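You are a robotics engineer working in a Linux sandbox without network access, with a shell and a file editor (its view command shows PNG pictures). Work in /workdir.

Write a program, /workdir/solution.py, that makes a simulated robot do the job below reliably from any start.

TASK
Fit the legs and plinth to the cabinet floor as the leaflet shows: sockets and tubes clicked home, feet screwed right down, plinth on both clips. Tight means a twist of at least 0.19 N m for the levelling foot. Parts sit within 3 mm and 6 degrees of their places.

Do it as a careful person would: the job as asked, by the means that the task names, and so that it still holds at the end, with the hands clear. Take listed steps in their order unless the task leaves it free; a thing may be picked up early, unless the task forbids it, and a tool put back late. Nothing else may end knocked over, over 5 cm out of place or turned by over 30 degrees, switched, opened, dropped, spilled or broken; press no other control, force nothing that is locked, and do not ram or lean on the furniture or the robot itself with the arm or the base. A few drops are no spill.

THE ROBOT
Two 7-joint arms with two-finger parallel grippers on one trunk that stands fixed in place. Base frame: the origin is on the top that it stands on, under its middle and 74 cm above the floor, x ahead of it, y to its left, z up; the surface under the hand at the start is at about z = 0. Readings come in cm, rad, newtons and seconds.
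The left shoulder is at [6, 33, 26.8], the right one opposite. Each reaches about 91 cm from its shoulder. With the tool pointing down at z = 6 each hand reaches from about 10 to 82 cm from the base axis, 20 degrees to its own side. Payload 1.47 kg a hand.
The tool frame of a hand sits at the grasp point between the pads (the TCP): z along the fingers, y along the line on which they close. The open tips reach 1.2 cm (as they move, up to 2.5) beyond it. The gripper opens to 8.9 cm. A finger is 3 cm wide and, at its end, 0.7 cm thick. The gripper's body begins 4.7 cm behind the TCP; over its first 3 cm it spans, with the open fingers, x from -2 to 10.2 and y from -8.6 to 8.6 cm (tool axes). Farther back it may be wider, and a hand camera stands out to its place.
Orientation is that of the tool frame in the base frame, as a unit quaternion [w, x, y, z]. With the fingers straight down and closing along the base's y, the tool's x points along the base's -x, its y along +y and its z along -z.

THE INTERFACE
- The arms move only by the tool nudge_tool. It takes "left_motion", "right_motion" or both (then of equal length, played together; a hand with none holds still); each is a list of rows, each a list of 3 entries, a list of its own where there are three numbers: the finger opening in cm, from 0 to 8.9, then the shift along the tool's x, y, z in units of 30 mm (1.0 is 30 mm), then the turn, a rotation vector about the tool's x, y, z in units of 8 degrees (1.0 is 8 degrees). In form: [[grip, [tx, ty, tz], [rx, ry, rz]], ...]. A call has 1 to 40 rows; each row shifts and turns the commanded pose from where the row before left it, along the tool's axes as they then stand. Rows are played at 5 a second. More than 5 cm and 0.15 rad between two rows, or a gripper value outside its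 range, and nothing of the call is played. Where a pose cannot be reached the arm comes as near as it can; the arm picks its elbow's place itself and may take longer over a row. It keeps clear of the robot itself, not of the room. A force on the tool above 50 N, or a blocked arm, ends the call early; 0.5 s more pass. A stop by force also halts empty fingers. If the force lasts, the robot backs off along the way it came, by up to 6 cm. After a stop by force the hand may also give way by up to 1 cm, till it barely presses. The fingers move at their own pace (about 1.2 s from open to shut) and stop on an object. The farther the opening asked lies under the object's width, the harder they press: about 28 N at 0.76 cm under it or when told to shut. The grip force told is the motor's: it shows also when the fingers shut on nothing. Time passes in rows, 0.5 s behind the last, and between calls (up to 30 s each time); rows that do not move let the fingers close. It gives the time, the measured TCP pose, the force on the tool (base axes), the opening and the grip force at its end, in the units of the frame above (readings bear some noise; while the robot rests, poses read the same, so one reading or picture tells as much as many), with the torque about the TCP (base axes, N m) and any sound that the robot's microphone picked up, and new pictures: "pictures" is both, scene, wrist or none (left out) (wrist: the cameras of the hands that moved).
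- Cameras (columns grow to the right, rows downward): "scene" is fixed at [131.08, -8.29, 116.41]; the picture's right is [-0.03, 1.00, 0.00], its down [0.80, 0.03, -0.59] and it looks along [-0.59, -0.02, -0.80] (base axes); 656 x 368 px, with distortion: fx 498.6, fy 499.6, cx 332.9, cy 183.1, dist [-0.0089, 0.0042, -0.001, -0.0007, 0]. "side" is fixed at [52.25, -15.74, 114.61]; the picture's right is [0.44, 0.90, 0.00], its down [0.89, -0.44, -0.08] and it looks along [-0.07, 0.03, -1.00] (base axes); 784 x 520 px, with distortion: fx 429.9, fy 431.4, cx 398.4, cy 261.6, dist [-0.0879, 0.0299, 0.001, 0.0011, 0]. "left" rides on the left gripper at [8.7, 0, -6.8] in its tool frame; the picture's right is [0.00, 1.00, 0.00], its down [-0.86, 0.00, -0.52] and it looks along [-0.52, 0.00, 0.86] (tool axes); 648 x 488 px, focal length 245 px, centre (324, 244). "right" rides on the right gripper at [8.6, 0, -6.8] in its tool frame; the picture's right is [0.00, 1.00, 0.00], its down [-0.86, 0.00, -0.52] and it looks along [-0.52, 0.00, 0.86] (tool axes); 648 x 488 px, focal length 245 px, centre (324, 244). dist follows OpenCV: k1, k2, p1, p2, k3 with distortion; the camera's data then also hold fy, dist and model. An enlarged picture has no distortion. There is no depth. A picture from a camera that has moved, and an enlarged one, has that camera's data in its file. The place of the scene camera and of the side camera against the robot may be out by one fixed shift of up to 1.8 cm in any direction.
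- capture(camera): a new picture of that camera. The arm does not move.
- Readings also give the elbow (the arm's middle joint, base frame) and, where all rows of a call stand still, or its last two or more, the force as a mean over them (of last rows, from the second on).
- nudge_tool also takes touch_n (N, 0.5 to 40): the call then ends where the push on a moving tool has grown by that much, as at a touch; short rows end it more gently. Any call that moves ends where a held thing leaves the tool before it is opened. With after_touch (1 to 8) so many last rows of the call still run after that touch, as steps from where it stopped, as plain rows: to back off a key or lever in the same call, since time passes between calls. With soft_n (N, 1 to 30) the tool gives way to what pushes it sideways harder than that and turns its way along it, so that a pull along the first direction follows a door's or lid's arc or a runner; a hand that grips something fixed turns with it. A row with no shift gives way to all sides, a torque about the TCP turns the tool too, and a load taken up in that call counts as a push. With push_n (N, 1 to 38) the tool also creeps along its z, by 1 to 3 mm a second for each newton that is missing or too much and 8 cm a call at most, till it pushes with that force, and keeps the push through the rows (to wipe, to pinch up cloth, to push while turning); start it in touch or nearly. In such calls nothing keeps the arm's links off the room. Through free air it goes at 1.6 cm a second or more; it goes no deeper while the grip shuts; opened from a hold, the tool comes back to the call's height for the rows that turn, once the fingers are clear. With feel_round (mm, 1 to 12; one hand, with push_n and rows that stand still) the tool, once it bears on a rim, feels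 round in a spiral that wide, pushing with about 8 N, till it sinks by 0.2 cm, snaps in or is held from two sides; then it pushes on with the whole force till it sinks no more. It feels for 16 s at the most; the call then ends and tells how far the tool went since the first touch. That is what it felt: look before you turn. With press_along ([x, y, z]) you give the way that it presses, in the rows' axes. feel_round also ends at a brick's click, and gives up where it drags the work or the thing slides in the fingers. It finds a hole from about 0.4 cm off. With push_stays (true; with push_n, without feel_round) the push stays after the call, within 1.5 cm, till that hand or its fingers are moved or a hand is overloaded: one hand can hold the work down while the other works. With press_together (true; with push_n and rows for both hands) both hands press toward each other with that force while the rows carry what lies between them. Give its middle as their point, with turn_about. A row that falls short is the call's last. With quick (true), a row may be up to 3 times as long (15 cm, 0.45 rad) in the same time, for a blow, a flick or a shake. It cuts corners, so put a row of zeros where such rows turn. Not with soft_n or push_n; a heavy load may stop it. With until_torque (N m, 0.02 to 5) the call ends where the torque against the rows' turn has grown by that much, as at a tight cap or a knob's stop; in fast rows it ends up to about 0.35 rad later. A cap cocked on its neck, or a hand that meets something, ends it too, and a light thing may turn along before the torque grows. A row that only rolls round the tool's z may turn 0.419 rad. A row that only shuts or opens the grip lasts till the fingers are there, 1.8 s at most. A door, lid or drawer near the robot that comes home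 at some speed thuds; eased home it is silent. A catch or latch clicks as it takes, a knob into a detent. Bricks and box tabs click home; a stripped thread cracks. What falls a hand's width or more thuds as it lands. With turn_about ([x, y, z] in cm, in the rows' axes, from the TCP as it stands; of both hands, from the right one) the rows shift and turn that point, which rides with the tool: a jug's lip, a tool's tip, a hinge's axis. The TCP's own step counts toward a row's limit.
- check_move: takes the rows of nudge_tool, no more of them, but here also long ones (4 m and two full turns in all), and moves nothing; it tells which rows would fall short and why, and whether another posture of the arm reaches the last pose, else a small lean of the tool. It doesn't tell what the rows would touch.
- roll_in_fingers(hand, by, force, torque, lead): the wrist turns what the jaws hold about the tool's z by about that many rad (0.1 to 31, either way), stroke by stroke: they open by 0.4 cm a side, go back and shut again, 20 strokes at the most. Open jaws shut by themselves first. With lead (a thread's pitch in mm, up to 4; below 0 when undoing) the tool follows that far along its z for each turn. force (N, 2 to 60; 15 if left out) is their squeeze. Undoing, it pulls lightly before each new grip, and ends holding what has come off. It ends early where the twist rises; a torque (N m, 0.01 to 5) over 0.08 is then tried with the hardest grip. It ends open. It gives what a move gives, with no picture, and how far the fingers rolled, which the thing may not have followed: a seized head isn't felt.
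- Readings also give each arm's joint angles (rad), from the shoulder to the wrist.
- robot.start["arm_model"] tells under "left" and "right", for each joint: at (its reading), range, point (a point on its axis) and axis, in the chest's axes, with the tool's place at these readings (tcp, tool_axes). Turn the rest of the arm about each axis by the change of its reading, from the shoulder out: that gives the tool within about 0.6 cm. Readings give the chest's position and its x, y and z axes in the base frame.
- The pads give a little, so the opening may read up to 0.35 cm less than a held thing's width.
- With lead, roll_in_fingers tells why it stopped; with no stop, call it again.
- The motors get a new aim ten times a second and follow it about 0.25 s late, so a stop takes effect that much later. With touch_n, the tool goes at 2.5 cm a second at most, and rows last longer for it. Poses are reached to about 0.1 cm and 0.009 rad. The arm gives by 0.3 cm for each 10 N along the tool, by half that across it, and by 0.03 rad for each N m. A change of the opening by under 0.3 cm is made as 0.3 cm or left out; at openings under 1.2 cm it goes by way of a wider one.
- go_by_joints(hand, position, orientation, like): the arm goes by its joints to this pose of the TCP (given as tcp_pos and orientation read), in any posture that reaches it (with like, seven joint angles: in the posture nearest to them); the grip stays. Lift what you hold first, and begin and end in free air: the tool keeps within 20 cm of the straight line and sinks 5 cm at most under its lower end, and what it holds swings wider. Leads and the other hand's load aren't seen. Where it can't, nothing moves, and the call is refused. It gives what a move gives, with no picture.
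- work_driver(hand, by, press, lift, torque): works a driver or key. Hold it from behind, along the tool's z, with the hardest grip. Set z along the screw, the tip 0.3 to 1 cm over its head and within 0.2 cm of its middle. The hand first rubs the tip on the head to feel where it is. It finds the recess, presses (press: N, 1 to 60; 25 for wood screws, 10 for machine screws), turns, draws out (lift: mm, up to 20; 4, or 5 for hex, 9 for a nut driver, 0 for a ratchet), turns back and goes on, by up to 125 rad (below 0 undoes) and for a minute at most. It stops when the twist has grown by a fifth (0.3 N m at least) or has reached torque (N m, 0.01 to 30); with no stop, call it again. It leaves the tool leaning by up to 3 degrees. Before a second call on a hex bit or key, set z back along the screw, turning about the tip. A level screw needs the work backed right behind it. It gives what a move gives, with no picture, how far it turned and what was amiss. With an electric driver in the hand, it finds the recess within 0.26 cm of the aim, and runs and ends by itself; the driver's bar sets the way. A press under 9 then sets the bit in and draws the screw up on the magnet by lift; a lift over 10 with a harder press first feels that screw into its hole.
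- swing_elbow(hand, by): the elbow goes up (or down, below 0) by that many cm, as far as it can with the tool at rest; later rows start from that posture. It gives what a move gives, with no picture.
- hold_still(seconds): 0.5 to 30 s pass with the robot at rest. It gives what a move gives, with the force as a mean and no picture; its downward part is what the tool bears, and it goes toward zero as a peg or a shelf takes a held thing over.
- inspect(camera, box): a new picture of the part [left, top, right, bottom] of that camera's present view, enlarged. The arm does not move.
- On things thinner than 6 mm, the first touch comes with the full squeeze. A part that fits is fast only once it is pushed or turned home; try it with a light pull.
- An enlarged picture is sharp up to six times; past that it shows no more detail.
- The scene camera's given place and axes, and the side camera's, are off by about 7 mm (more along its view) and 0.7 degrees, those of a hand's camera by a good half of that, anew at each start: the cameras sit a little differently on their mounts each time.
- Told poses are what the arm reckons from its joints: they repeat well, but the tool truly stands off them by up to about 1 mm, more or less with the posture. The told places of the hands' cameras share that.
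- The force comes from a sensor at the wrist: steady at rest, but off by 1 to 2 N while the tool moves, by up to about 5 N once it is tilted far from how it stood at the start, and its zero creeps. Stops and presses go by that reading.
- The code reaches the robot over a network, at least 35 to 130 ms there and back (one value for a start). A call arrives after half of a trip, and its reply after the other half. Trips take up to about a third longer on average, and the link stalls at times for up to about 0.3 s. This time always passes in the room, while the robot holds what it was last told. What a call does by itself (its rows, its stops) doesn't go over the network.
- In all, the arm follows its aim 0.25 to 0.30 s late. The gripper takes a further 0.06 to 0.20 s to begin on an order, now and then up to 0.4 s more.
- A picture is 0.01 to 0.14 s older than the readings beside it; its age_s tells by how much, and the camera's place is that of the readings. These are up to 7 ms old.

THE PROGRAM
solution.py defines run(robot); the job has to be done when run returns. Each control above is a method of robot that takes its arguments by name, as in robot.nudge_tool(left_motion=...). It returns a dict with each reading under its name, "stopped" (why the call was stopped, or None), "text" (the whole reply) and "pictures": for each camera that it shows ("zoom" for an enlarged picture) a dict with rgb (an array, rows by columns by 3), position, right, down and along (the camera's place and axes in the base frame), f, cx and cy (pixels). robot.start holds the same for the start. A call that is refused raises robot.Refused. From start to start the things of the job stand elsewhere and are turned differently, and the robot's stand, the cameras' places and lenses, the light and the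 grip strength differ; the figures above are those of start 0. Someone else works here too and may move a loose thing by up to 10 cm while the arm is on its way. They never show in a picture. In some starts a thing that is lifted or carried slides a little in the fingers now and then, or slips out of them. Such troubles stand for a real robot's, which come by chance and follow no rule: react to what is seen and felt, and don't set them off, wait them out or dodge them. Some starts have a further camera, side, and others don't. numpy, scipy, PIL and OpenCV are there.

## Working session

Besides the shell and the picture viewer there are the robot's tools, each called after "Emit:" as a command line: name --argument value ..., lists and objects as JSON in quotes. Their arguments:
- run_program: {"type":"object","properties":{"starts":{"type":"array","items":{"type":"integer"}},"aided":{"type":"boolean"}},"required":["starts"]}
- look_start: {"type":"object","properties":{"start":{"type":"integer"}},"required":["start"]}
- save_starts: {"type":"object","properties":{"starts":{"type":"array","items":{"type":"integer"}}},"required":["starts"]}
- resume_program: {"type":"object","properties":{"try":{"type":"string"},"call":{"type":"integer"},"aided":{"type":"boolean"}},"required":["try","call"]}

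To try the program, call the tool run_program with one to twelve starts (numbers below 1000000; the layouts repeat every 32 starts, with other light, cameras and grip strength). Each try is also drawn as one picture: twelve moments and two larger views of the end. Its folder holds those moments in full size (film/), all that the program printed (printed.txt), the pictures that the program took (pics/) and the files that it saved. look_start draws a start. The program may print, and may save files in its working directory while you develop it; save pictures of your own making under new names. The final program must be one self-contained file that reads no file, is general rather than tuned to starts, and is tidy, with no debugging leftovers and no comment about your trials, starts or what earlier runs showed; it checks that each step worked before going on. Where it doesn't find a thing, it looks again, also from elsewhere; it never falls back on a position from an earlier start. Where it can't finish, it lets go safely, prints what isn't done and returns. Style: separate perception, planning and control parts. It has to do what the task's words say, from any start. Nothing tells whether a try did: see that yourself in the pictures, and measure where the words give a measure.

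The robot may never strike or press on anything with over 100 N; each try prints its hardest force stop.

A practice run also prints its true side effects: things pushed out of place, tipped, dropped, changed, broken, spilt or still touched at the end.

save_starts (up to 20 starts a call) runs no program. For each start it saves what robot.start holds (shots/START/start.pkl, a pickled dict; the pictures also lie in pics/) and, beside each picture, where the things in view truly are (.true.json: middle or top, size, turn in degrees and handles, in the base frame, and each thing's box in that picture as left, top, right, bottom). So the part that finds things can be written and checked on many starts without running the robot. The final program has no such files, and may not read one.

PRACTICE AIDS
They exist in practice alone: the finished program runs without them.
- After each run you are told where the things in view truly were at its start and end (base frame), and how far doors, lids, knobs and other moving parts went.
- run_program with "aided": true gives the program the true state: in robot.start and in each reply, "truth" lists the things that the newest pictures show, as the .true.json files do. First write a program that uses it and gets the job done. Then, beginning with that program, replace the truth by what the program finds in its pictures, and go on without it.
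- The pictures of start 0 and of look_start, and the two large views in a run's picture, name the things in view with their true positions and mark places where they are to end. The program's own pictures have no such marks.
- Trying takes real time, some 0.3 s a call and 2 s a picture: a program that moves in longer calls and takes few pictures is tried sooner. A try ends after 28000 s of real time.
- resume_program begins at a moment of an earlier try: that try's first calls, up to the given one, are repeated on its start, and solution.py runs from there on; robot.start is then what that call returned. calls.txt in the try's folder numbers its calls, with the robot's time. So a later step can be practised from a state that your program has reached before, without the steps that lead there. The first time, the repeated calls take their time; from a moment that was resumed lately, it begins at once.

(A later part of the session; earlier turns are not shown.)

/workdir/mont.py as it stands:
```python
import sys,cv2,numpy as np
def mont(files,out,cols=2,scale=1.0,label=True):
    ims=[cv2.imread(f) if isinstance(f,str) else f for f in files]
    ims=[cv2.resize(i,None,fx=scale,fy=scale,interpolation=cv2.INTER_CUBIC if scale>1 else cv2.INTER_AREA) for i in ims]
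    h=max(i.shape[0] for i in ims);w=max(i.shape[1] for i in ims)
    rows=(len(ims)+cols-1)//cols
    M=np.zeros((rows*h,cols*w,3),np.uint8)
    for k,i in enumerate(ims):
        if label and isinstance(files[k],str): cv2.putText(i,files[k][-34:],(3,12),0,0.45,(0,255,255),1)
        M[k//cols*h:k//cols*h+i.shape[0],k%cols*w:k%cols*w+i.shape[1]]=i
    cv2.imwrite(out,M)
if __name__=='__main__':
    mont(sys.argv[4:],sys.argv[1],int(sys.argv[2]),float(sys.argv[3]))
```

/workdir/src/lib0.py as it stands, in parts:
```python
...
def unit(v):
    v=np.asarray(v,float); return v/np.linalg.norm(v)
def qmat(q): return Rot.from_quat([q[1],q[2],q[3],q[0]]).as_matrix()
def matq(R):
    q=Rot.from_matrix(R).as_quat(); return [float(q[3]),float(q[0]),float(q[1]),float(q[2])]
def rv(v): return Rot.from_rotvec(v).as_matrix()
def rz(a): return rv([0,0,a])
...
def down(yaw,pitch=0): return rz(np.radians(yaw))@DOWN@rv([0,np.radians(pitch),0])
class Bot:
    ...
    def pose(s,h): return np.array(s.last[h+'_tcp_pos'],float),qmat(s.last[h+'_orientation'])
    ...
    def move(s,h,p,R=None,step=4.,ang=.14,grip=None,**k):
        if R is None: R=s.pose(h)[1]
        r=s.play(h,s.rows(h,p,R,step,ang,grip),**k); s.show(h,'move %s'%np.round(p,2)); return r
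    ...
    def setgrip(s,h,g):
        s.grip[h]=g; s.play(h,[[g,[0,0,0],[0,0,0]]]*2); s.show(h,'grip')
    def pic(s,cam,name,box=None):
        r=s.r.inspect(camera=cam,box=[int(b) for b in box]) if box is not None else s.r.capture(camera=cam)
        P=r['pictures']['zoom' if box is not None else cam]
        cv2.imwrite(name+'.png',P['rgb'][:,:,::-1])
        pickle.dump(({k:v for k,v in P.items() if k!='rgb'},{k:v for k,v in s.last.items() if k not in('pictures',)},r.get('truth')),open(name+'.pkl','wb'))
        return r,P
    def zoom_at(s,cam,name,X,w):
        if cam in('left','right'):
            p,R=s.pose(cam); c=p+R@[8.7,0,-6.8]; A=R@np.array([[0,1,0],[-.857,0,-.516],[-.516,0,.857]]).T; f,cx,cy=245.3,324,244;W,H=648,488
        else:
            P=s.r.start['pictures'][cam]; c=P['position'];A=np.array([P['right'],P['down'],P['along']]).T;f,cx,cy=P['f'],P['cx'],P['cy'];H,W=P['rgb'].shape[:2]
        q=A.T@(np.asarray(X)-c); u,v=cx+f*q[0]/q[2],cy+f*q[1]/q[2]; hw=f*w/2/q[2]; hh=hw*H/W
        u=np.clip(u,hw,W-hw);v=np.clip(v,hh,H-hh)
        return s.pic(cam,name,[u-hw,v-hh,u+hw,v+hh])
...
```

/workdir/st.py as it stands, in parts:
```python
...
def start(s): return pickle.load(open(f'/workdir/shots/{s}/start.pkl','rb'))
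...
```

```bash
cd /workdir; d=$(ls -d runs/*|tail -1); cut -c1-420 $d/printed.txt | head -32; python3 mont.py tmp/m.png 3 1 $d/a[1-4].png $d/b[12456].png;  python3 mont.py tmp/m2.png 3 0.9 $d/c[1-6].png
```

```text
[{'name': 'plinth clip', 'centre': [31.6, 12.2, 1.9], 'size': [4.0, 6.8, 3.8], 'yaw': 56.0, 'tilt': 0, 'foot_top_z': [0.0, 3.8]}, {'name': 'plinth clip', 'centre': [6.9, 20.8, 1.9], 'size': [4.0, 6.8, 3.8], 'yaw': 22.0, 'tilt': 0, 'foot_top_z': [0.0, 3.8]}] [-0.001, -0.001, 1.0, 0.0] array([24.65, 20.46, 41.71])
move [23.8  10.03 14.15] t=2.0 [23.77, 10.07, 14.08] F [0.0, -0.1, 0.0] T [0.01, 0.02, -0.01] gap 8.88 0.1 stop None ["left joints allow a turn about the tool's z of: [0.873, -6.283]"]
t: 2.0
left_tcp_pos: [23.77, 10.07, 14.08]
left_orientation: [0.0, 0.423, 0.906, 0.0]
left_contact_force: [0.0, -0.1, 0.0]
left_torque: [0.01, 0.02, -0.01]
left_finger_gap: 8.88
left_grasp_force: 0.1
left_joint angles: [1.426, -0.581, -0.527, 2.77, -0.354, 0.918, -2.824]
left_elbow: [6.8, 45.5, 53.8]
right_tcp_pos: [45.62, -7.8, 24.0]
right_orientation: [0.0, 0.0, 1.0, 0.0]
right_contact_force: [0.0, 0.0, 0.0]
right_torque: [0.0, 0.0, 0.0]
right_finger_gap: 8.88
right_grasp_force: 0.1
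right_joint angles: [0.466, -0.007, 0.099, 2.014, 0.0, 1.134, -2.574]
right_elbow: [10.21, -30.31, 56.11]
left joints allow a turn about the tool's z of: [0.873, -6.283]
chest position: [-0.03, -0.02, 26.82]
chest axes: [[1.0, 0.0, 0.0], [0.0, 1.0, 0.0], [0.0, 0.0, 1.0]] dict_keys(['stopped', 'text', 't', 'left_tcp_pos', 'left_orientation', 'left_contact_force', 'left_torque', 'left_finger_gap', 'left_grasp_force', 'left_joint angles', 'left_elbow', 'right_tcp_pos', 'right_orientation', 'right_contact_force', 'right_torque', 'right_finger_gap', 'right_grasp_force', 'right_joint angles', 'right_elbow', "left joints allow 
dict_keys(['stopped', 'text', 'taken', 'truth', 'pictures']) taken
dict_keys(['stopped', 'text', '5.25 times; it has an f, cx and cy of its own', 'truth', 'pictures'])
move [33.86 18.42 12.32] t=3.9 [29.69, 14.87, 13.06] F [-0.2, -0.3, 0.0] T [0.04, -0.02, 0.01] gap 8.88 0.0 stop None ['left hand out of reach, approached as far as the arm can: row 5 (row 5: joint 2, 7 at its end (1 is at the shoulder); short by 0.5 cm and 0.035 rad)', "left joints allow a turn about the tool's z of: [0.0, -6.283]"]
move [ 47.24 -24.65  20.72] t=5.9 [47.18, -24.68, 20.73] F [0.1, 0.5, 0.0] T [-0.07, 0.0, -0.01] gap 8.88 0.1 stop None ["right joints allow a turn about the tool's z of: [6.283, -0.349]"]
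move [ 56.14 -31.97  28.98] t=7.5 [56.19, -31.93, 29.02] F [0.1, 0.5, 0.2] T [-0.06, 0.0, 0.0] gap 8.88 0.1 stop None ["right joints allow a turn about the tool's z of: [6.283, -0.524]"]
move [ 30 -25  35] t=9.7 [29.95, -24.98, 34.91] F [0.3, 0.2, 0.1] T [-0.04, 0.03, 0.0] gap 8.88 0.0 stop None ["right joints allow a turn about the tool's z of: [6.283, -1.92]"]
move [25.5  8.  12. ] t=11.1 [25.49, 7.96, 12.08] F [0.3, 0.2, 0.0] T [-0.03, 0.03, -0.02] gap 6.48 0.1 stop None ["left joints allow a turn about the tool's z of: [0.698, -6.109]"]
move [25.5  8.   4.3] t=12.1 [25.38, 8.04, 4.23] F [-0.1, -0.3, 0.6] T [0.04, -0.01, -0.01] gap 6.48 0.0 stop None ["left joints allow a turn about the tool's z of: [0.698, -5.411]"]
grip t=14.0 [25.4, 8.07, 4.25] F [-0.1, -0.3, 0.7] T [0.04, 0.01, 0.01] gap 3.97 28.2 stop None ["left joints allow a turn about the tool's z of: [0.698, -5.411]"]
move [25.5  8.  20. ] t=15.4 [25.47, 7.98, 20.12] F [0.0, 0.3, -0.1] T [-0.06, 0.0, -0.01] gap 3.97 28.3 stop None ["left joints allow a turn about the tool's z of: [0.873, -6.283]"]
```

View /workdir/tmp/m.png

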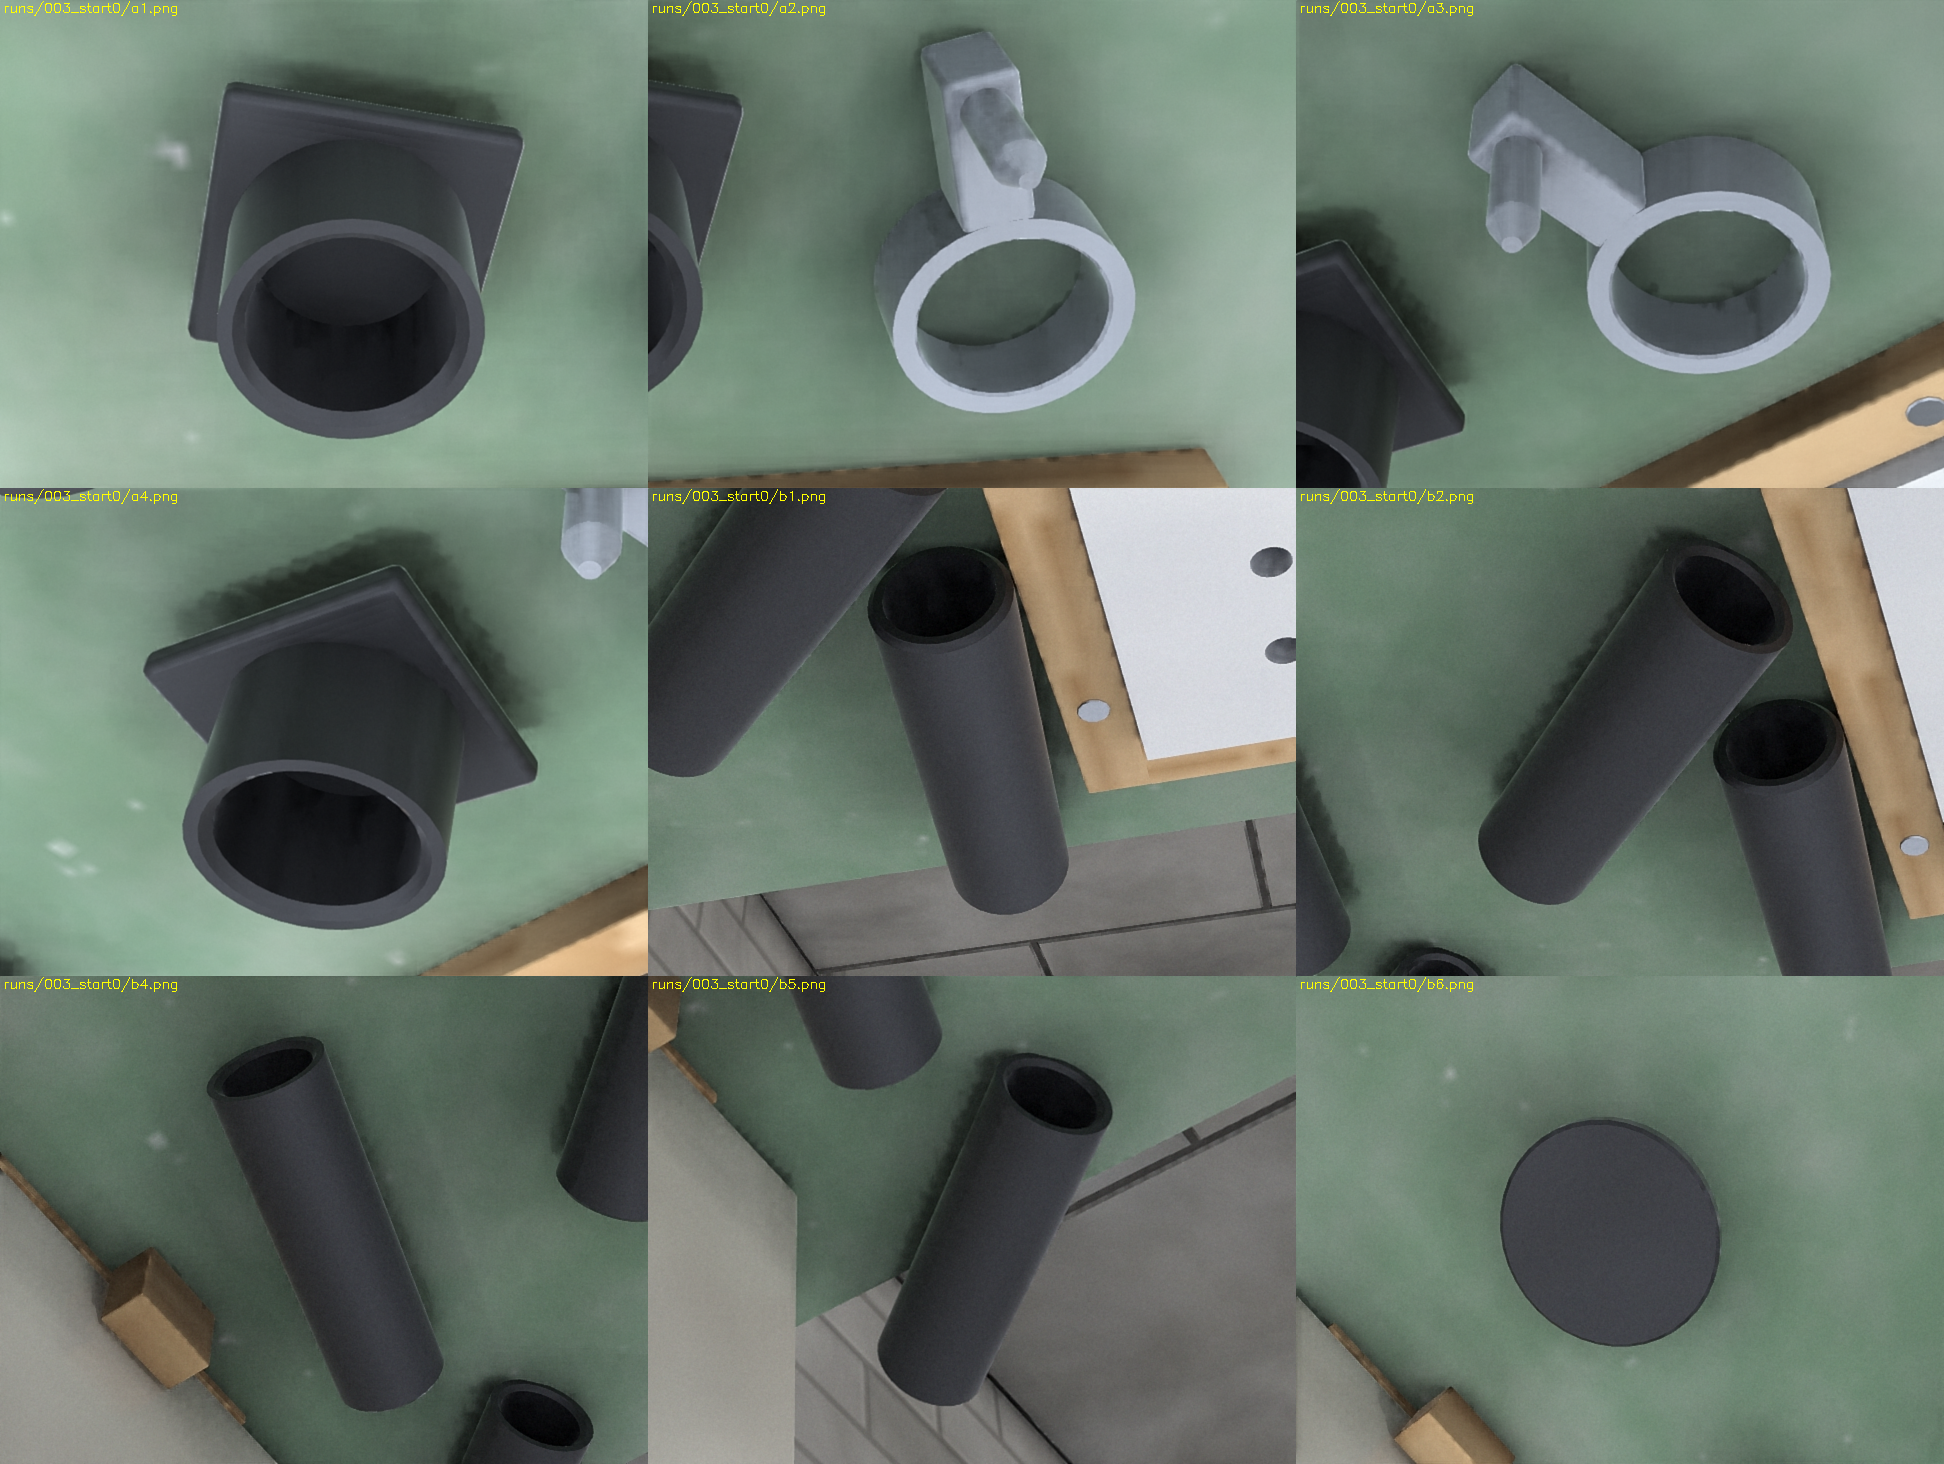

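View /workdir/tmp/m2.png

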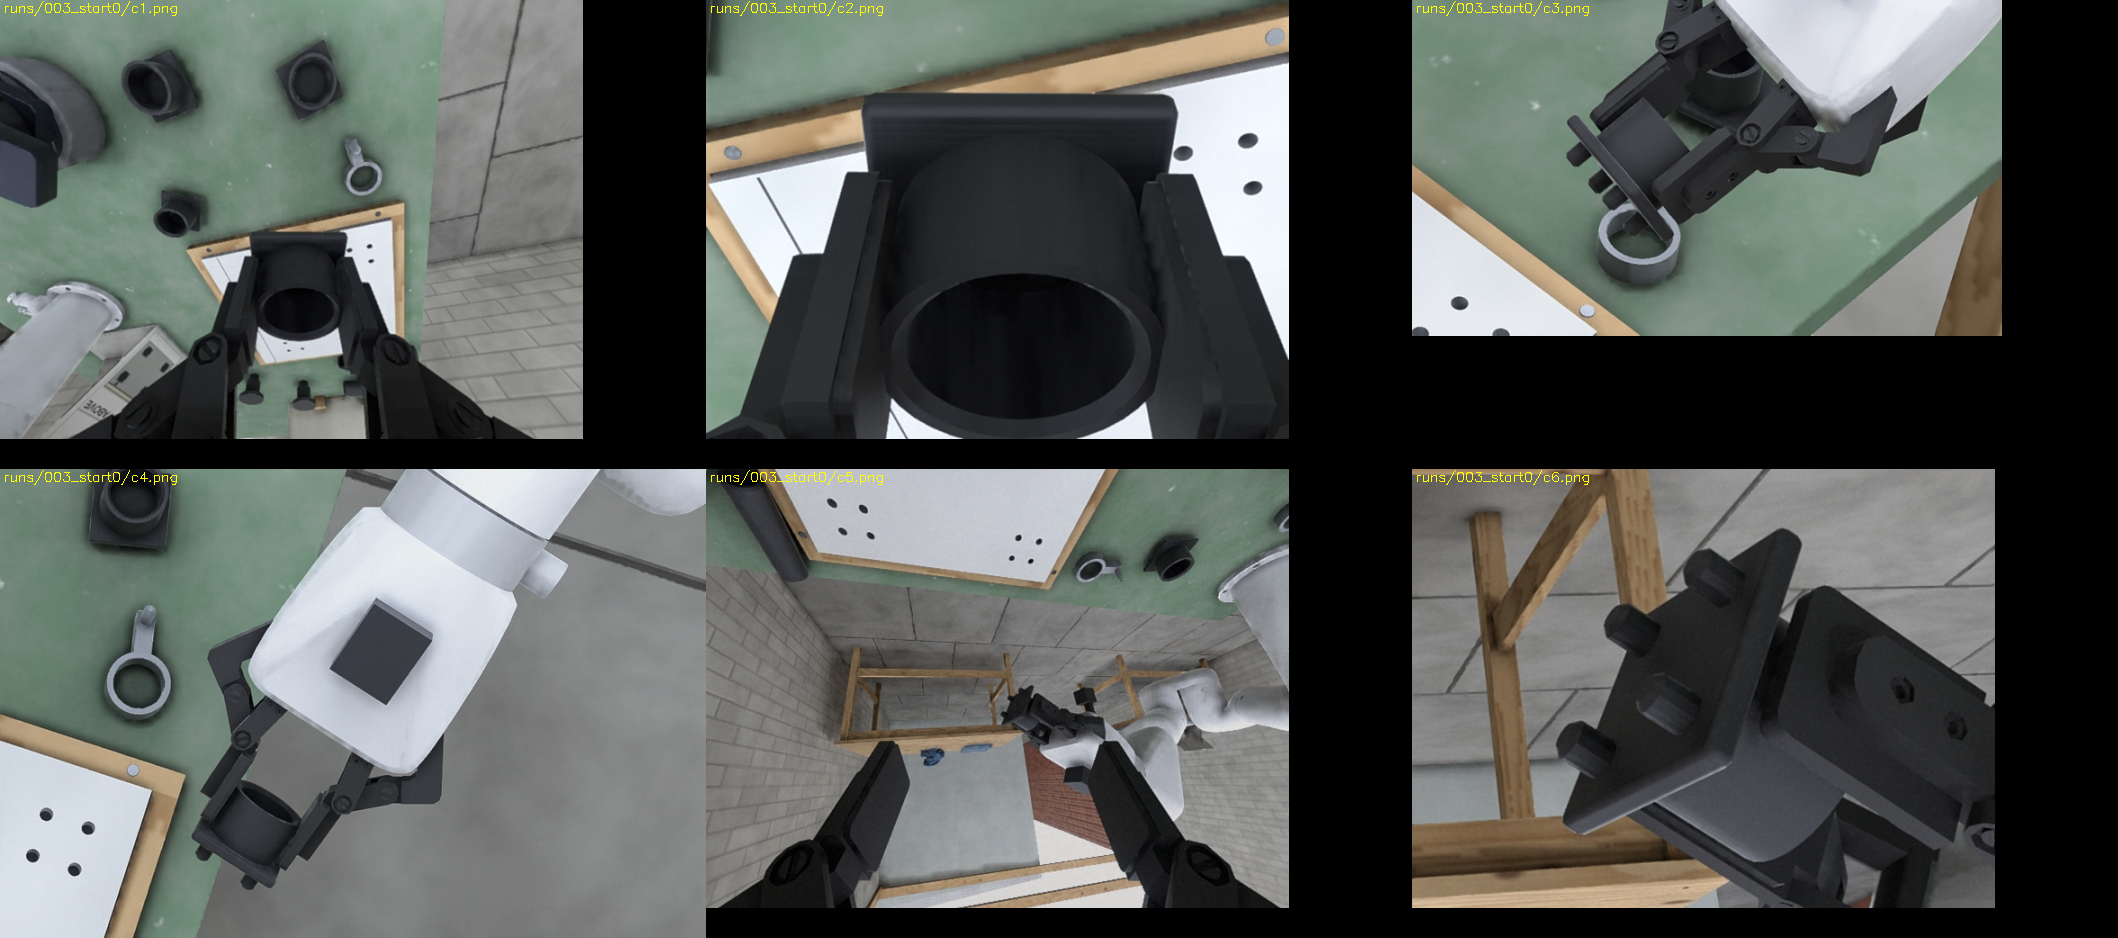

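```bash
cd /workdir
cat > src/kin0.py <<'E'
class Kin:
    def __init__(s,m,chest):
        s.at=np.array(m['at']); s.lo,s.hi=np.array(m['range']).T; s.pt=np.array(m['point'])+chest
        s.ax=np.array([unit(a) for a in m['axis']]); s.tcp=np.array(m['tcp'])+chest; s.R0=Rot.from_matrix(np.array(m['tool_axes']).T).as_matrix()
        s.K=np.array([np.cross(np.eye(3),a) for a in s.ax]); s.K2=s.K@s.K
    def fk(s,q):
        R=np.eye(3);t=np.zeros(3);P=[];A=[]
        for i,d in enumerate(np.asarray(q)-s.at):
            P.append(R@s.pt[i]+t);A.append(R@s.ax[i])
            R=R@(np.eye(3)+np.sin(d)*s.K[i]+(1-np.cos(d))*s.K2[i]); t=P[-1]-R@s.pt[i]
        return R@s.tcp+t,R@s.R0,np.array(P),np.array(A)
    def ik(s,p,R,q,j3=0.):
        q=np.array(q,float); q[2]=j3
        for it in range(80):
            p0,R0,P,A=s.fk(q); e=np.r_[(p-p0)/30,Rot.from_matrix(R@R0.T).as_rotvec()]
            if np.abs(e).max()<1e-4: return q
            J=np.vstack([np.cross(A,p0-P).T/30,A.T]); J[:,2]=0
            d=J.T@np.linalg.solve(J@J.T+(1e-4+.05*e@e)*np.eye(6),e); q=q+d/max(1,np.abs(d).max()/.4)
            for k in(4,6): q[k]=(q[k]+np.pi)%(2*np.pi)-np.pi
            q[[0,1,3,5]]=np.clip(q,s.lo+.03,s.hi-.03)[[0,1,3,5]]
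        return None
def kins(b):
    b.kin={h:Kin(b.r.start['arm_model'][h],np.array([0,0,26.8])) for h in('left','right')} if 'arm_model' in b.r.start else None
def goj(b,h,p,R):
    q=b.kin[h].ik(np.array(p,float),R,b.last[h+'_joint angles'])
    if q is None: print('NO IK',p); return None
    try: b.last=b.r.go_by_joints(hand=h,position=[float(x) for x in p],orientation=matq(R),like=[float(x) for x in q])
    except b.r.Refused as e: print('refused',e,q); return None
    print('goj t=%.1f'%b.last['t'],np.round(b.pose(h)[0]-p,2),np.round(q,2),np.round(b.last[h+'_joint angles']-q,2),b.last['stopped'],[l for l in b.last['text'].split('\n') if not l.startswith(('left','right','t:','chest'))]); return b.last
def lookp(X,R,dist): return np.asarray(X)-R@(np.array([8.7,0,-6.8])+dist*np.array([-.516,0,.857]))
E
cat > src/e2.py <<'E'
def run(robot):
    b=Bot(robot); kins(b)
    C=np.array([40.4,-11.2,1.8])
    goj(b,'left',[25,35,30],down(0))
    k=0
    for yaw,pit,d in[(20,0,36),(110,10,30),(200,0,36),(290,15,30)]:
        R=down(yaw,pit)
        if goj(b,'right',lookp(C,R,d),R):
            b.pic('right','r%d'%k)
            for j,(u,v) in enumerate([(10.5,7),(-10.5,7),(10.5,-9.5),(-10.5,-9.5)]):
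                b.zoom_at('right','r%d_%d'%(k,j),C+rz(np.radians(135))@[u,v,0],16)
            k+=1
    B=np.array([69.3,-40.3,7.5]); e=np.array([.707,.707,0])
    R=down(135,-10)
    goj(b,'right',[72,-43,24],R); b.pic('right','p0')
    b.zoom_at('right','p1',B+10.5*e,12); b.zoom_at('right','p2',B-10.5*e,12)
    R=down(180,25)
    goj(b,'right',[78,-38,24],R); b.pic('right','p3')
    b.zoom_at('right','p4',B+10.5*e,12); b.zoom_at('right','p5',B-10.5*e,12)
    goj(b,'right',[60,-30,26],down(-10,0)); b.pic('right','p6')
    goj(b,'right',[50,-25,20],down(240,-10)); b.zoom_at('right','f0',[43.2,-41.1,2.5],14); b.zoom_at('right','f1',[33.4,-39,2.5],14)
    goj(b,'right',[60,-45,35],down(180,0))
    b.zoom_at('scene','g0',[60,-45,42],40)
    k=0
    for yaw,pit,d in[(-45,0,36),(45,10,30),(135,0,36),(225,15,30)]:
        R=down(yaw,pit)
        if goj(b,'left',lookp(C,R,d),R):
            b.pic('left','l%d'%k)
            for j,(u,v) in enumerate([(10.5,7),(-10.5,7),(10.5,-9.5),(-10.5,-9.5)]):
                b.zoom_at('left','l%d_%d'%(k,j),C+rz(np.radians(135))@[u,v,0],16)
            k+=1
    # gripper outline under the side camera
    goj(b,'left',[40,0,30],down(-45,0))
    R=down(-45,-90); b.move('left',[56,-20,40],R)
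    for g in (8.9,6.5,4.2,3,0):
        b.setgrip('left',g); b.zoom_at('side','h%d'%g,b.pose('left')[0]-8*R[:,2],40)
    b.setgrip('left',4.2)
    b.move('left',[56,-20,40],R@rz(-np.pi/2)); b.zoom_at('side','hs',b.pose('left')[0]-8*R[:,2],40); b.pic('side','hw')
E
cat src/lib0.py src/kin0.py src/e2.py > solution.py
```

```text
(no output)
```

Emit:
run_program --starts '[0]' --aided true

```text
start 0: the program ran to its end; ended at 69 s after 79 calls; force stops 0; side effects: none; picture: runs/004_start0/film.png
truly, at the start (base frame, cm): plinth clip middle [31.6, 12.2, 1.9], turned 56.0 degrees; plinth clip middle [6.9, 20.8, 1.9], turned 22.0 degrees; plinth board middle [69.3, -40.3, 7.5], turned 45.0 degrees; leg socket middle [25.5, 8.0, 2.1], turned 120.0 degrees; leg tube middle [62.4, -15.9, 1.5], turned -58.0 degrees; levelling foot middle [55.1, -37.9, 2.5], turned -31.0 degrees; leg socket middle [22.2, 16.4, 2.1], turned 148.0 degrees; leg tube middle [78.2, -23.3, 1.5], turned 26.0 degrees; levelling foot middle [43.2, -41.1, 2.5], turned -39.0 degrees; leg socket middle [15.4, -4.1, 2.1], turned -165.0 degrees; leg tube middle [60.2, -22.5, 1.5], turned -3.0 degrees; levelling foot middle [33.4, -39.0, 2.5], turned -162.0 degrees; leg socket middle [10.0, 8.7, 2.1], turned -42.0 degrees; leg tube middle [67.9, -29.9, 1.5], turned 29.0 degrees; levelling foot middle [80.7, -41.4, 2.5], turned -132.0 degrees; cabinet floor panel middle [40.4, -11.2, 0.9], turned 135.0 degrees
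truly, at the end (base frame, cm): plinth clip middle [31.6, 12.2, 1.9], turned 56.0 degrees; plinth clip middle [6.9, 20.8, 1.9], turned 22.0 degrees; plinth board middle [69.3, -40.3, 7.5], turned 45.0 degrees; leg socket middle [25.5, 8.0, 2.1], turned 120.0 degrees; leg tube middle [62.4, -15.9, 1.5], turned -58.0 degrees; levelling foot middle [55.1, -37.9, 2.5], turned -31.0 degrees; leg socket middle [22.2, 16.4, 2.1], turned 148.0 degrees; leg tube middle [78.2, -23.3, 1.5], turned 26.0 degrees; levelling foot middle [43.2, -41.1, 2.5], turned -39.0 degrees; leg socket middle [15.4, -4.1, 2.1], turned -165.0 degrees; leg tube middle [60.2, -22.5, 1.5], turned -3.0 degrees; levelling foot middle [33.4, -39.0, 2.5], turned -162.0 degrees; leg socket middle [10.0, 8.7, 2.1], turned -42.0 degrees; leg tube middle [67.9, -29.9, 1.5], turned 29.0 degrees; levelling foot middle [80.7, -41.4, 2.5], turned -132.0 degrees; cabinet floor panel middle [40.4, -11.2, 0.9], turned 135.0 degrees
IK [72, -43, 24]
goj t=23.9 [ 0.   -0.05 -0.04] [-0.08  0.57  0.    1.38  0.05  0.76 -0.1 ] [ 0.01  0.   -0.01 -0.    0.01 -0.   -0.01] None []
goj t=28.1 [-0.01  0.03  0.03] [ 0.06  0.22  0.    1.67 -0.    1.25 -2.91] [-0.08 -0.    0.09  0.   -0.02 -0.    0.02] None []
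goj t=31.3 [-0.01  0.04  0.03] [ 0.24  0.05  0.    2.05 -0.14  1.17 -0.75] [-0.06 -0.    0.06  0.   -0.   -0.    0.01] None []
goj t=33.9 [0.  0.1 0. ] [-0.22  0.28  0.    1.34 -0.    1.52 -0.22] [ 0.01 -0.   -0.02  0.    0.   -0.   -0.  ] None []
goj t=41.4 [ 0.01 -0.03  0.02] [ 0.94 -0.04  0.    2.   -0.    1.18 -2.99] [-0.04  0.    0.04 -0.   -0.   -0.   -0.  ] None []
goj t=44.2 [-0.02  0.04  0.01] [ 0.9   0.31  0.    1.69  0.19  1.13 -1.53] [-0. -0.  0.  0. -0. -0.  0.] None []
goj t=47.2 [-0.05 -0.03  0.03] [ 0.89  0.73  0.    0.9  -0.    1.51  0.11] [ 0.    0.   -0.   -0.01  0.    0.01  0.  ] None []
goj t=50.3 [ 0.02 -0.    0.03] [ 0.98  0.34  0.    1.64 -0.27  1.23  1.87] [ 0.01 -0.   -0.01  0.    0.   -0.   -0.  ] None []
goj t=53.5 [ 0.    0.02 -0.02] [ 0.77 -0.02  0.    1.86 -0.    1.31  3.13] [-1.72 -0.58  1.37 -0.04  0.59  0.17 -0.45] None []
move [ 56 -20  40] t=56.7 [55.93, -20.07, 40.04] F [-0.2, -0.2, 0.6] T [0.01, 0.07, 0.11] gap 8.88 0.1 stop None ["left joints allow a turn about the tool's z of: [0.698, -2.618]"]
grip t=57.7 [55.92, -20.05, 40.02] F [-0.5, -0.1, 0.5] T [0.0, 0.06, 0.13] gap 8.88 0.1 stop None ["left joints allow a turn about the tool's z of: [0.698, -2.618]"]
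grip t=59.2 [55.92, -20.05, 40.02] F [-0.1, 0.0, 0.4] T [0.0, 0.05, 0.07] gap 6.48 0.0 stop None ["left joints allow a turn about the tool's z of: [0.698, -2.618]"]
grip t=60.6 [55.92, -20.05, 40.02] F [-0.2, -0.1, 0.4] T [-0.01, 0.05, 0.12] gap 4.19 0.0 stop None ["left joints allow a turn about the tool's z of: [0.698, -2.618]"]
grip t=62.1 [55.92, -20.05, 40.02] F [-0.3, -0.3, 0.6] T [0.01, 0.08, 0.13] gap 3.01 0.2 stop None ["left joints allow a turn about the tool's z of: [0.698, -2.618]"]
grip t=63.8 [55.92, -20.05, 40.02] F [-0.4, -0.1, 0.5] T [0.0, 0.06, 0.14] gap 0.0 22.9 stop None ["left joints allow a turn about the tool's z of: [0.698, -2.618]"]
grip t=65.5 [55.92, -20.05, 40.02] F [-0.3, -0.1, 0.4] T [0.0, 0.04, 0.13] gap 4.16 0.1 stop None ["left joints allow a turn about the tool's z of: [0.698, -2.618]"]
move [ 56 -20  40] t=68.5 [55.99, -19.97, 39.99] F [-0.4, 0.0, 0.2] T [-0.03, 0.04, 0.13] gap 4.16 0.2 stop None ["left joints allow a turn about the tool's z of: [2.443, -1.047]"]
```

```bash
cd /workdir; d=$(ls -d runs/*|tail -1); cut -c1-300 $d/printed.txt | head -16; python3 mont.py tmp/m.png 3 0.9 $d/p[0-6].png $d/f[01].png
```

```text
goj t=6.9 [-0.01 -0.04 -0.05] [-0.1  -1.04  0.    2.59 -0.    1.59  3.04] [-0.01 -0.    0.01  0.    0.01 -0.   -0.01] None []
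goj t=8.4 [0.   0.02 0.01] [ 0.63 -0.57  0.    2.47 -0.    1.24 -2.86] [ 0.02 -0.   -0.02  0.   -0.01 -0.    0.01] None []
goj t=14.8 [ 0.04 -0.01 -0.01] [ 0.57 -0.18  0.    2.27 -0.19  1.1   1.88] [-0.02 -0.    0.02  0.    0.   -0.   -0.  ] None []
goj t=17.9 [-0.   -0.01  0.01] [ 0.52  0.1   0.    1.84 -0.    1.21  0.17] [ 0.02 -0.   -0.02  0.    0.    0.   -0.  ] None []
goj t=20.9 [-0.05 -0.01 -0.01] [ 0.48 -0.21  0.    2.32  0.31  1.02 -1.6 ] [ 0.01 -0.   -0.01  0.   -0.   -0.    0.  ] None []
NO IK [72, -43, 24]
goj t=23.9 [ 0.   -0.05 -0.04] [-0.08  0.57  0.    1.38  0.05  0.76 -0.1 ] [ 0.01  0.   -0.01 -0.    0.01 -0.   -0.01] None []
goj t=28.1 [-0.01  0.03  0.03] [ 0.06  0.22  0.    1.67 -0.    1.25 -2.91] [-0.08 -0.    0.09  0.   -0.02 -0.    0.02] None []
goj t=31.3 [-0.01  0.04  0.03] [ 0.24  0.05  0.    2.05 -0.14  1.17 -0.75] [-0.06 -0.    0.06  0.   -0.   -0.    0.01] None []
goj t=33.9 [0.  0.1 0. ] [-0.22  0.28  0.    1.34 -0.    1.52 -0.22] [ 0.01 -0.   -0.02  0.    0.   -0.   -0.  ] None []
goj t=41.4 [ 0.01 -0.03  0.02] [ 0.94 -0.04  0.    2.   -0.    1.18 -2.99] [-0.04  0.    0.04 -0.   -0.   -0.   -0.  ] None []
goj t=44.2 [-0.02  0.04  0.01] [ 0.9   0.31  0.    1.69  0.19  1.13 -1.53] [-0. -0.  0.  0. -0. -0.  0.] None []
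goj t=47.2 [-0.05 -0.03  0.03] [ 0.89  0.73  0.    0.9  -0.    1.51  0.11] [ 0.    0.   -0.   -0.01  0.    0.01  0.  ] None []
goj t=50.3 [ 0.02 -0.    0.03] [ 0.98  0.34  0.    1.64 -0.27  1.23  1.87] [ 0.01 -0.   -0.01  0.    0.   -0.   -0.  ] None []
goj t=53.5 [ 0.    0.02 -0.02] [ 0.77 -0.02  0.    1.86 -0.    1.31  3.13] [-1.72 -0.58  1.37 -0.04  0.59  0.17 -0.45] None []
move [ 56 -20  40] t=56.7 [55.93, -20.07, 40.04] F [-0.2, -0.2, 0.6] T [0.01, 0.07, 0.11] gap 8.88 0.1 stop None ["left joints allow a turn about the tool's z of: [0.698, -2.618]"]
```

View /workdir/tmp/m.png

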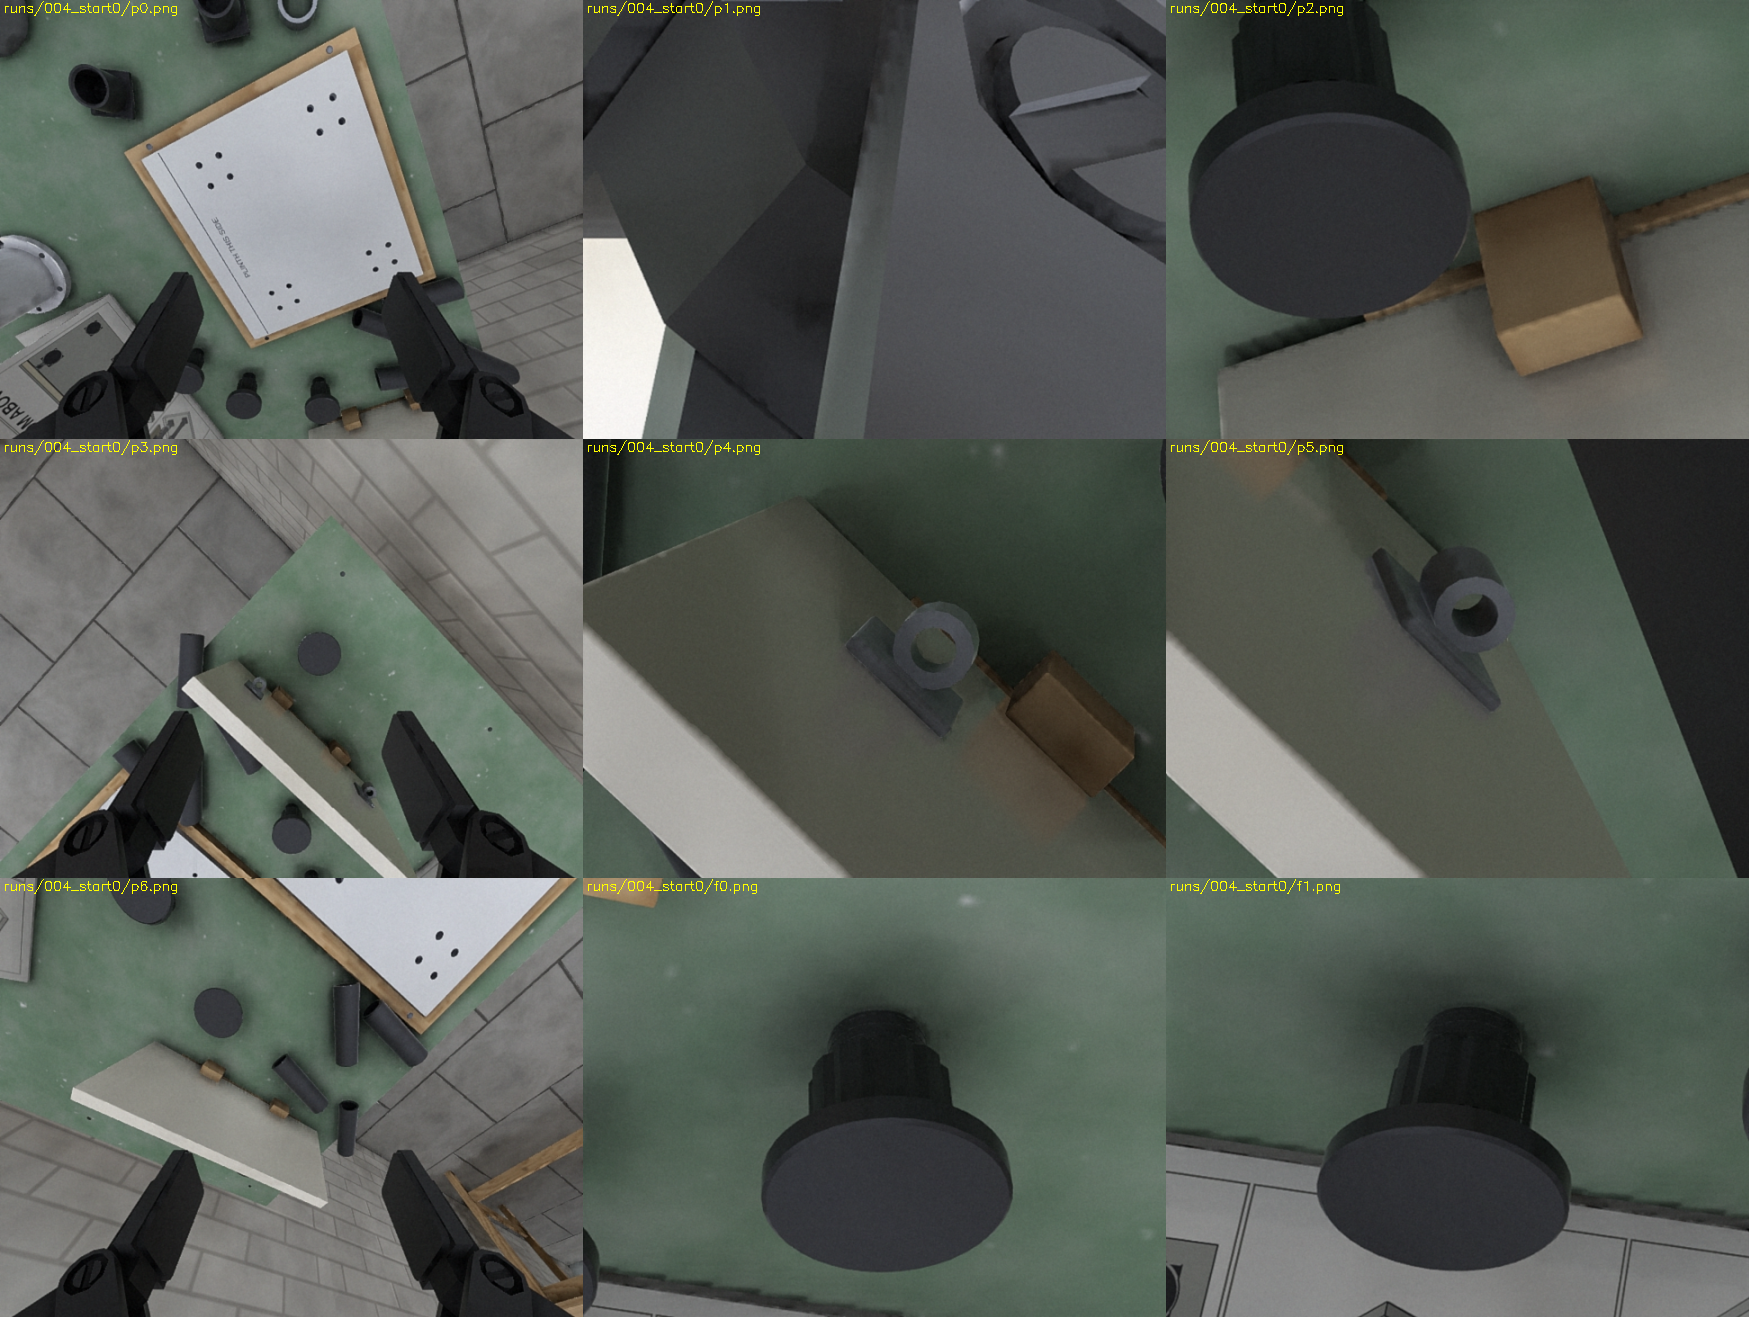

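```bash
cd /workdir; cat > an0.py <<'E'
import sys,pickle,glob,numpy as np,cv2
sys.path.insert(0,'src')
from lib0 import *
from scipy.optimize import least_squares
np.set_printoptions(precision=3,suppress=True,linewidth=170)
def load(f):
    P,last,tr=pickle.load(open(f+'.pkl','rb')); P['rgb']=cv2.imread(f+'.png')[:,:,::-1].copy(); P['A']=np.array([P['right'],P['down'],P['along']]).T; P['last']=last;P['truth']=tr; return P
def proj(P,X,c=np.zeros(7)):
    A=P['A']@rv(c[3:6]); q=(np.asarray(X)-P['position']-P['A']@c[:3])@A
    return q[...,:2]/q[...,2:]*P['f']*(1+c[6])+[P['cx']-.5,P['cy']-.5]
def back(P,uv,z,c=np.zeros(7)):
    A=P['A']@rv(c[3:6]);o=P['position']+P['A']@c[:3]; uv=np.asarray(uv,float)
    d=np.concatenate([(uv-[P['cx']-.5,P['cy']-.5])/P['f'],np.ones(uv.shape[:-1]+(1,))],-1)@A.T
    return o+d*((z-o[2])/d[...,2:])
def holes(P):
    g=P['rgb'].astype(np.float32).mean(2)
    k=int(P['f']/20)|1
    bg=cv2.morphologyEx(cv2.GaussianBlur(g,(0,0),1.5),cv2.MORPH_CLOSE,np.ones((k,k)))
    n=cv2.resize(g/bg,None,fx=4,fy=4,interpolation=cv2.INTER_LINEAR)
    out=[]
    for c in cv2.findContours((n<.72).astype(np.uint8),cv2.RETR_LIST,cv2.CHAIN_APPROX_NONE)[0]:
        if len(c)<20: continue
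        uv=(c[:,0]+.5)/4-.5; X=back(P,uv,1.8)
        (x,y),(a,b),_=cv2.fitEllipse((X[:,:2]).astype(np.float32))
        u=uv.mean(0).astype(int)
        if .65<a and b<1.1 and b-a<.12 and bg[u[1],u[0]]>150 and abs(cv2.contourArea(X[:,:2].astype(np.float32))/(a*b*np.pi/4)-1)<.03: out.append((proj(P,[x,y,1.8]),np.array([x,y]),(a+b)/2))
    return out
if __name__=='__main__':
  d='runs/004_start0/'
  C=np.array([40.4,-11.2]);Rp=rz(np.radians(135))[:2,:2]
  for h in 'rl':
   for pat in('?_?','?'):
    obs=[];ids=[]
    for f in sorted(glob.glob(d+h+pat+'.png')):
        P=load(f[:-4])
        for uv,xy,dia in holes(P):
            l=(xy-C)@Rp
            if abs(l[0])>14 or abs(l[0])<7 or abs(l[1])>13: continue
            k=[i for i,x in enumerate(ids) if np.linalg.norm(x-xy)<1.5]
            if not k: ids.append(xy);k=[len(ids)-1]
            obs.append((P,uv,k[0],dia))
    for usef in (0,1):
        def res(x):
            c=np.r_[x[:6],x[6]*usef];H=x[8:].reshape(-1,2)
            return np.concatenate([(proj(P,[*H[k],x[7]],c)-uv)/P['f']*33 for P,uv,k,_ in obs])
        s=least_squares(res,np.r_[np.zeros(7),1.8,np.ravel(ids)],loss='soft_l1',f_scale=.05)
        print(h,pat,len(obs),len(ids),'rms',np.sqrt((s.fun**2).mean()).round(4),s.x[:3],np.degrees(s.x[3:6]),s.x[6:8],'dia',np.median([o[3] for o in obs]))
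        if not usef and pat!='?':
            print(((s.x[8:].reshape(-1,2)-C)@Rp).T); np.save('tmp/cal0_%s.npy'%h,np.r_[s.x[:6],0])
   P=obs[0][0];hh={'r':'right','l':'left'}[h];R=qmat(P['last'][hh+'_orientation']);print(R.T@(P['position']-P['last'][hh+'_tcp_pos']),(R.T@P['A']).T.ravel())
  ims=[]
  for n in['h8','h6','h4','h3','h0','hs']:
    P=load(d+n);p=np.array(P['last']['left_tcp_pos']);R=qmat(P['last']['left_orientation'])
    s=20;a,z=np.meshgrid(np.arange(-11*s,11*s)/s,np.arange(-24*s,4*s)/s)
    X=p+a[...,None]*R[:,0 if n=='hs' else 1]+z[...,None]*R[:,2]
    uv=proj(P,X).astype(np.float32);im=cv2.remap(P['rgb'][:,:,::-1],uv[...,0],uv[...,1],cv2.INTER_LINEAR)
    im[::2*s,::2]=(0,0,255);im[::2,s::2*s]=(0,0,255);im[24*s]=(255,0,0);im[:,11*s]=(255,0,0);ims.append(im)
  from mont import mont; mont(ims,'tmp/m.png',3)
E
python3 an0.py
```

```text
r ?_? 64 16 rms 0.008 [ 0.076 -0.145  0.726] [ 0.139 -0.248  0.241] [0.701 1.773] dia 0.8848921358585358
[[  8.639  11.448   8.648  11.459 -11.406  -8.626 -11.41   -8.608   8.578  11.385   8.588  11.397 -11.475  -8.668 -11.465  -8.66 ]
 [  4.566   4.556   7.38    7.367   4.644   4.633   7.452   7.444 -10.481 -10.493  -7.673  -7.686 -10.398 -10.413  -7.592  -7.603]]
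r ?_? 64 16 rms 0.0079 [ 0.081 -0.151  0.709] [ 0.121 -0.255  0.259] [0.002 1.78 ] dia 0.8848921358585358
r ? 64 16 rms 0.012 [ 0.045 -0.165  0.846] [ 0.109 -0.186  0.161] [4.17  1.763] dia 0.8108637034893036
r ? 64 16 rms 0.0119 [ 0.049 -0.171  0.829] [ 0.091 -0.194  0.183] [0.002 1.77 ] dia 0.8108637034893036
[ 8.732 -0.055 -6.806] [ 0.001  1.     0.001 -0.857  0.002 -0.516 -0.516  0.     0.857]
l ?_? 64 16 rms 0.0087 [-0.169 -0.342  0.481] [ 0.103 -0.215  0.33 ] [0.938 1.872] dia 0.8758680075407028
[[  8.687   8.719  11.495  11.525 -11.356 -11.324  -8.55   -8.519   8.519   8.551  11.329  11.36  -11.52  -11.489  -8.715  -8.685]
 [  4.477   7.285   4.448   7.253   4.69    7.495   4.658   7.466 -10.554  -7.747 -10.584  -7.778 -10.336  -7.532 -10.367  -7.562]]
l ?_? 64 16 rms 0.0087 [-0.169 -0.343  0.48 ] [ 0.101 -0.215  0.33 ] [0.    1.872] dia 0.8758680075407028
l ? 64 16 rms 0.0083 [-0.134 -0.327  0.441] [ 0.098 -0.272  0.433] [3.801 1.919] dia 0.7910880595445633
l ? 64 16 rms 0.0083 [-0.134 -0.326  0.445] [ 0.101 -0.272  0.433] [-0.     1.919] dia 0.7910880595445633
[ 8.683 -0.059 -6.84 ] [ 0.001  1.     0.    -0.856  0.    -0.517 -0.517  0.     0.856]
```

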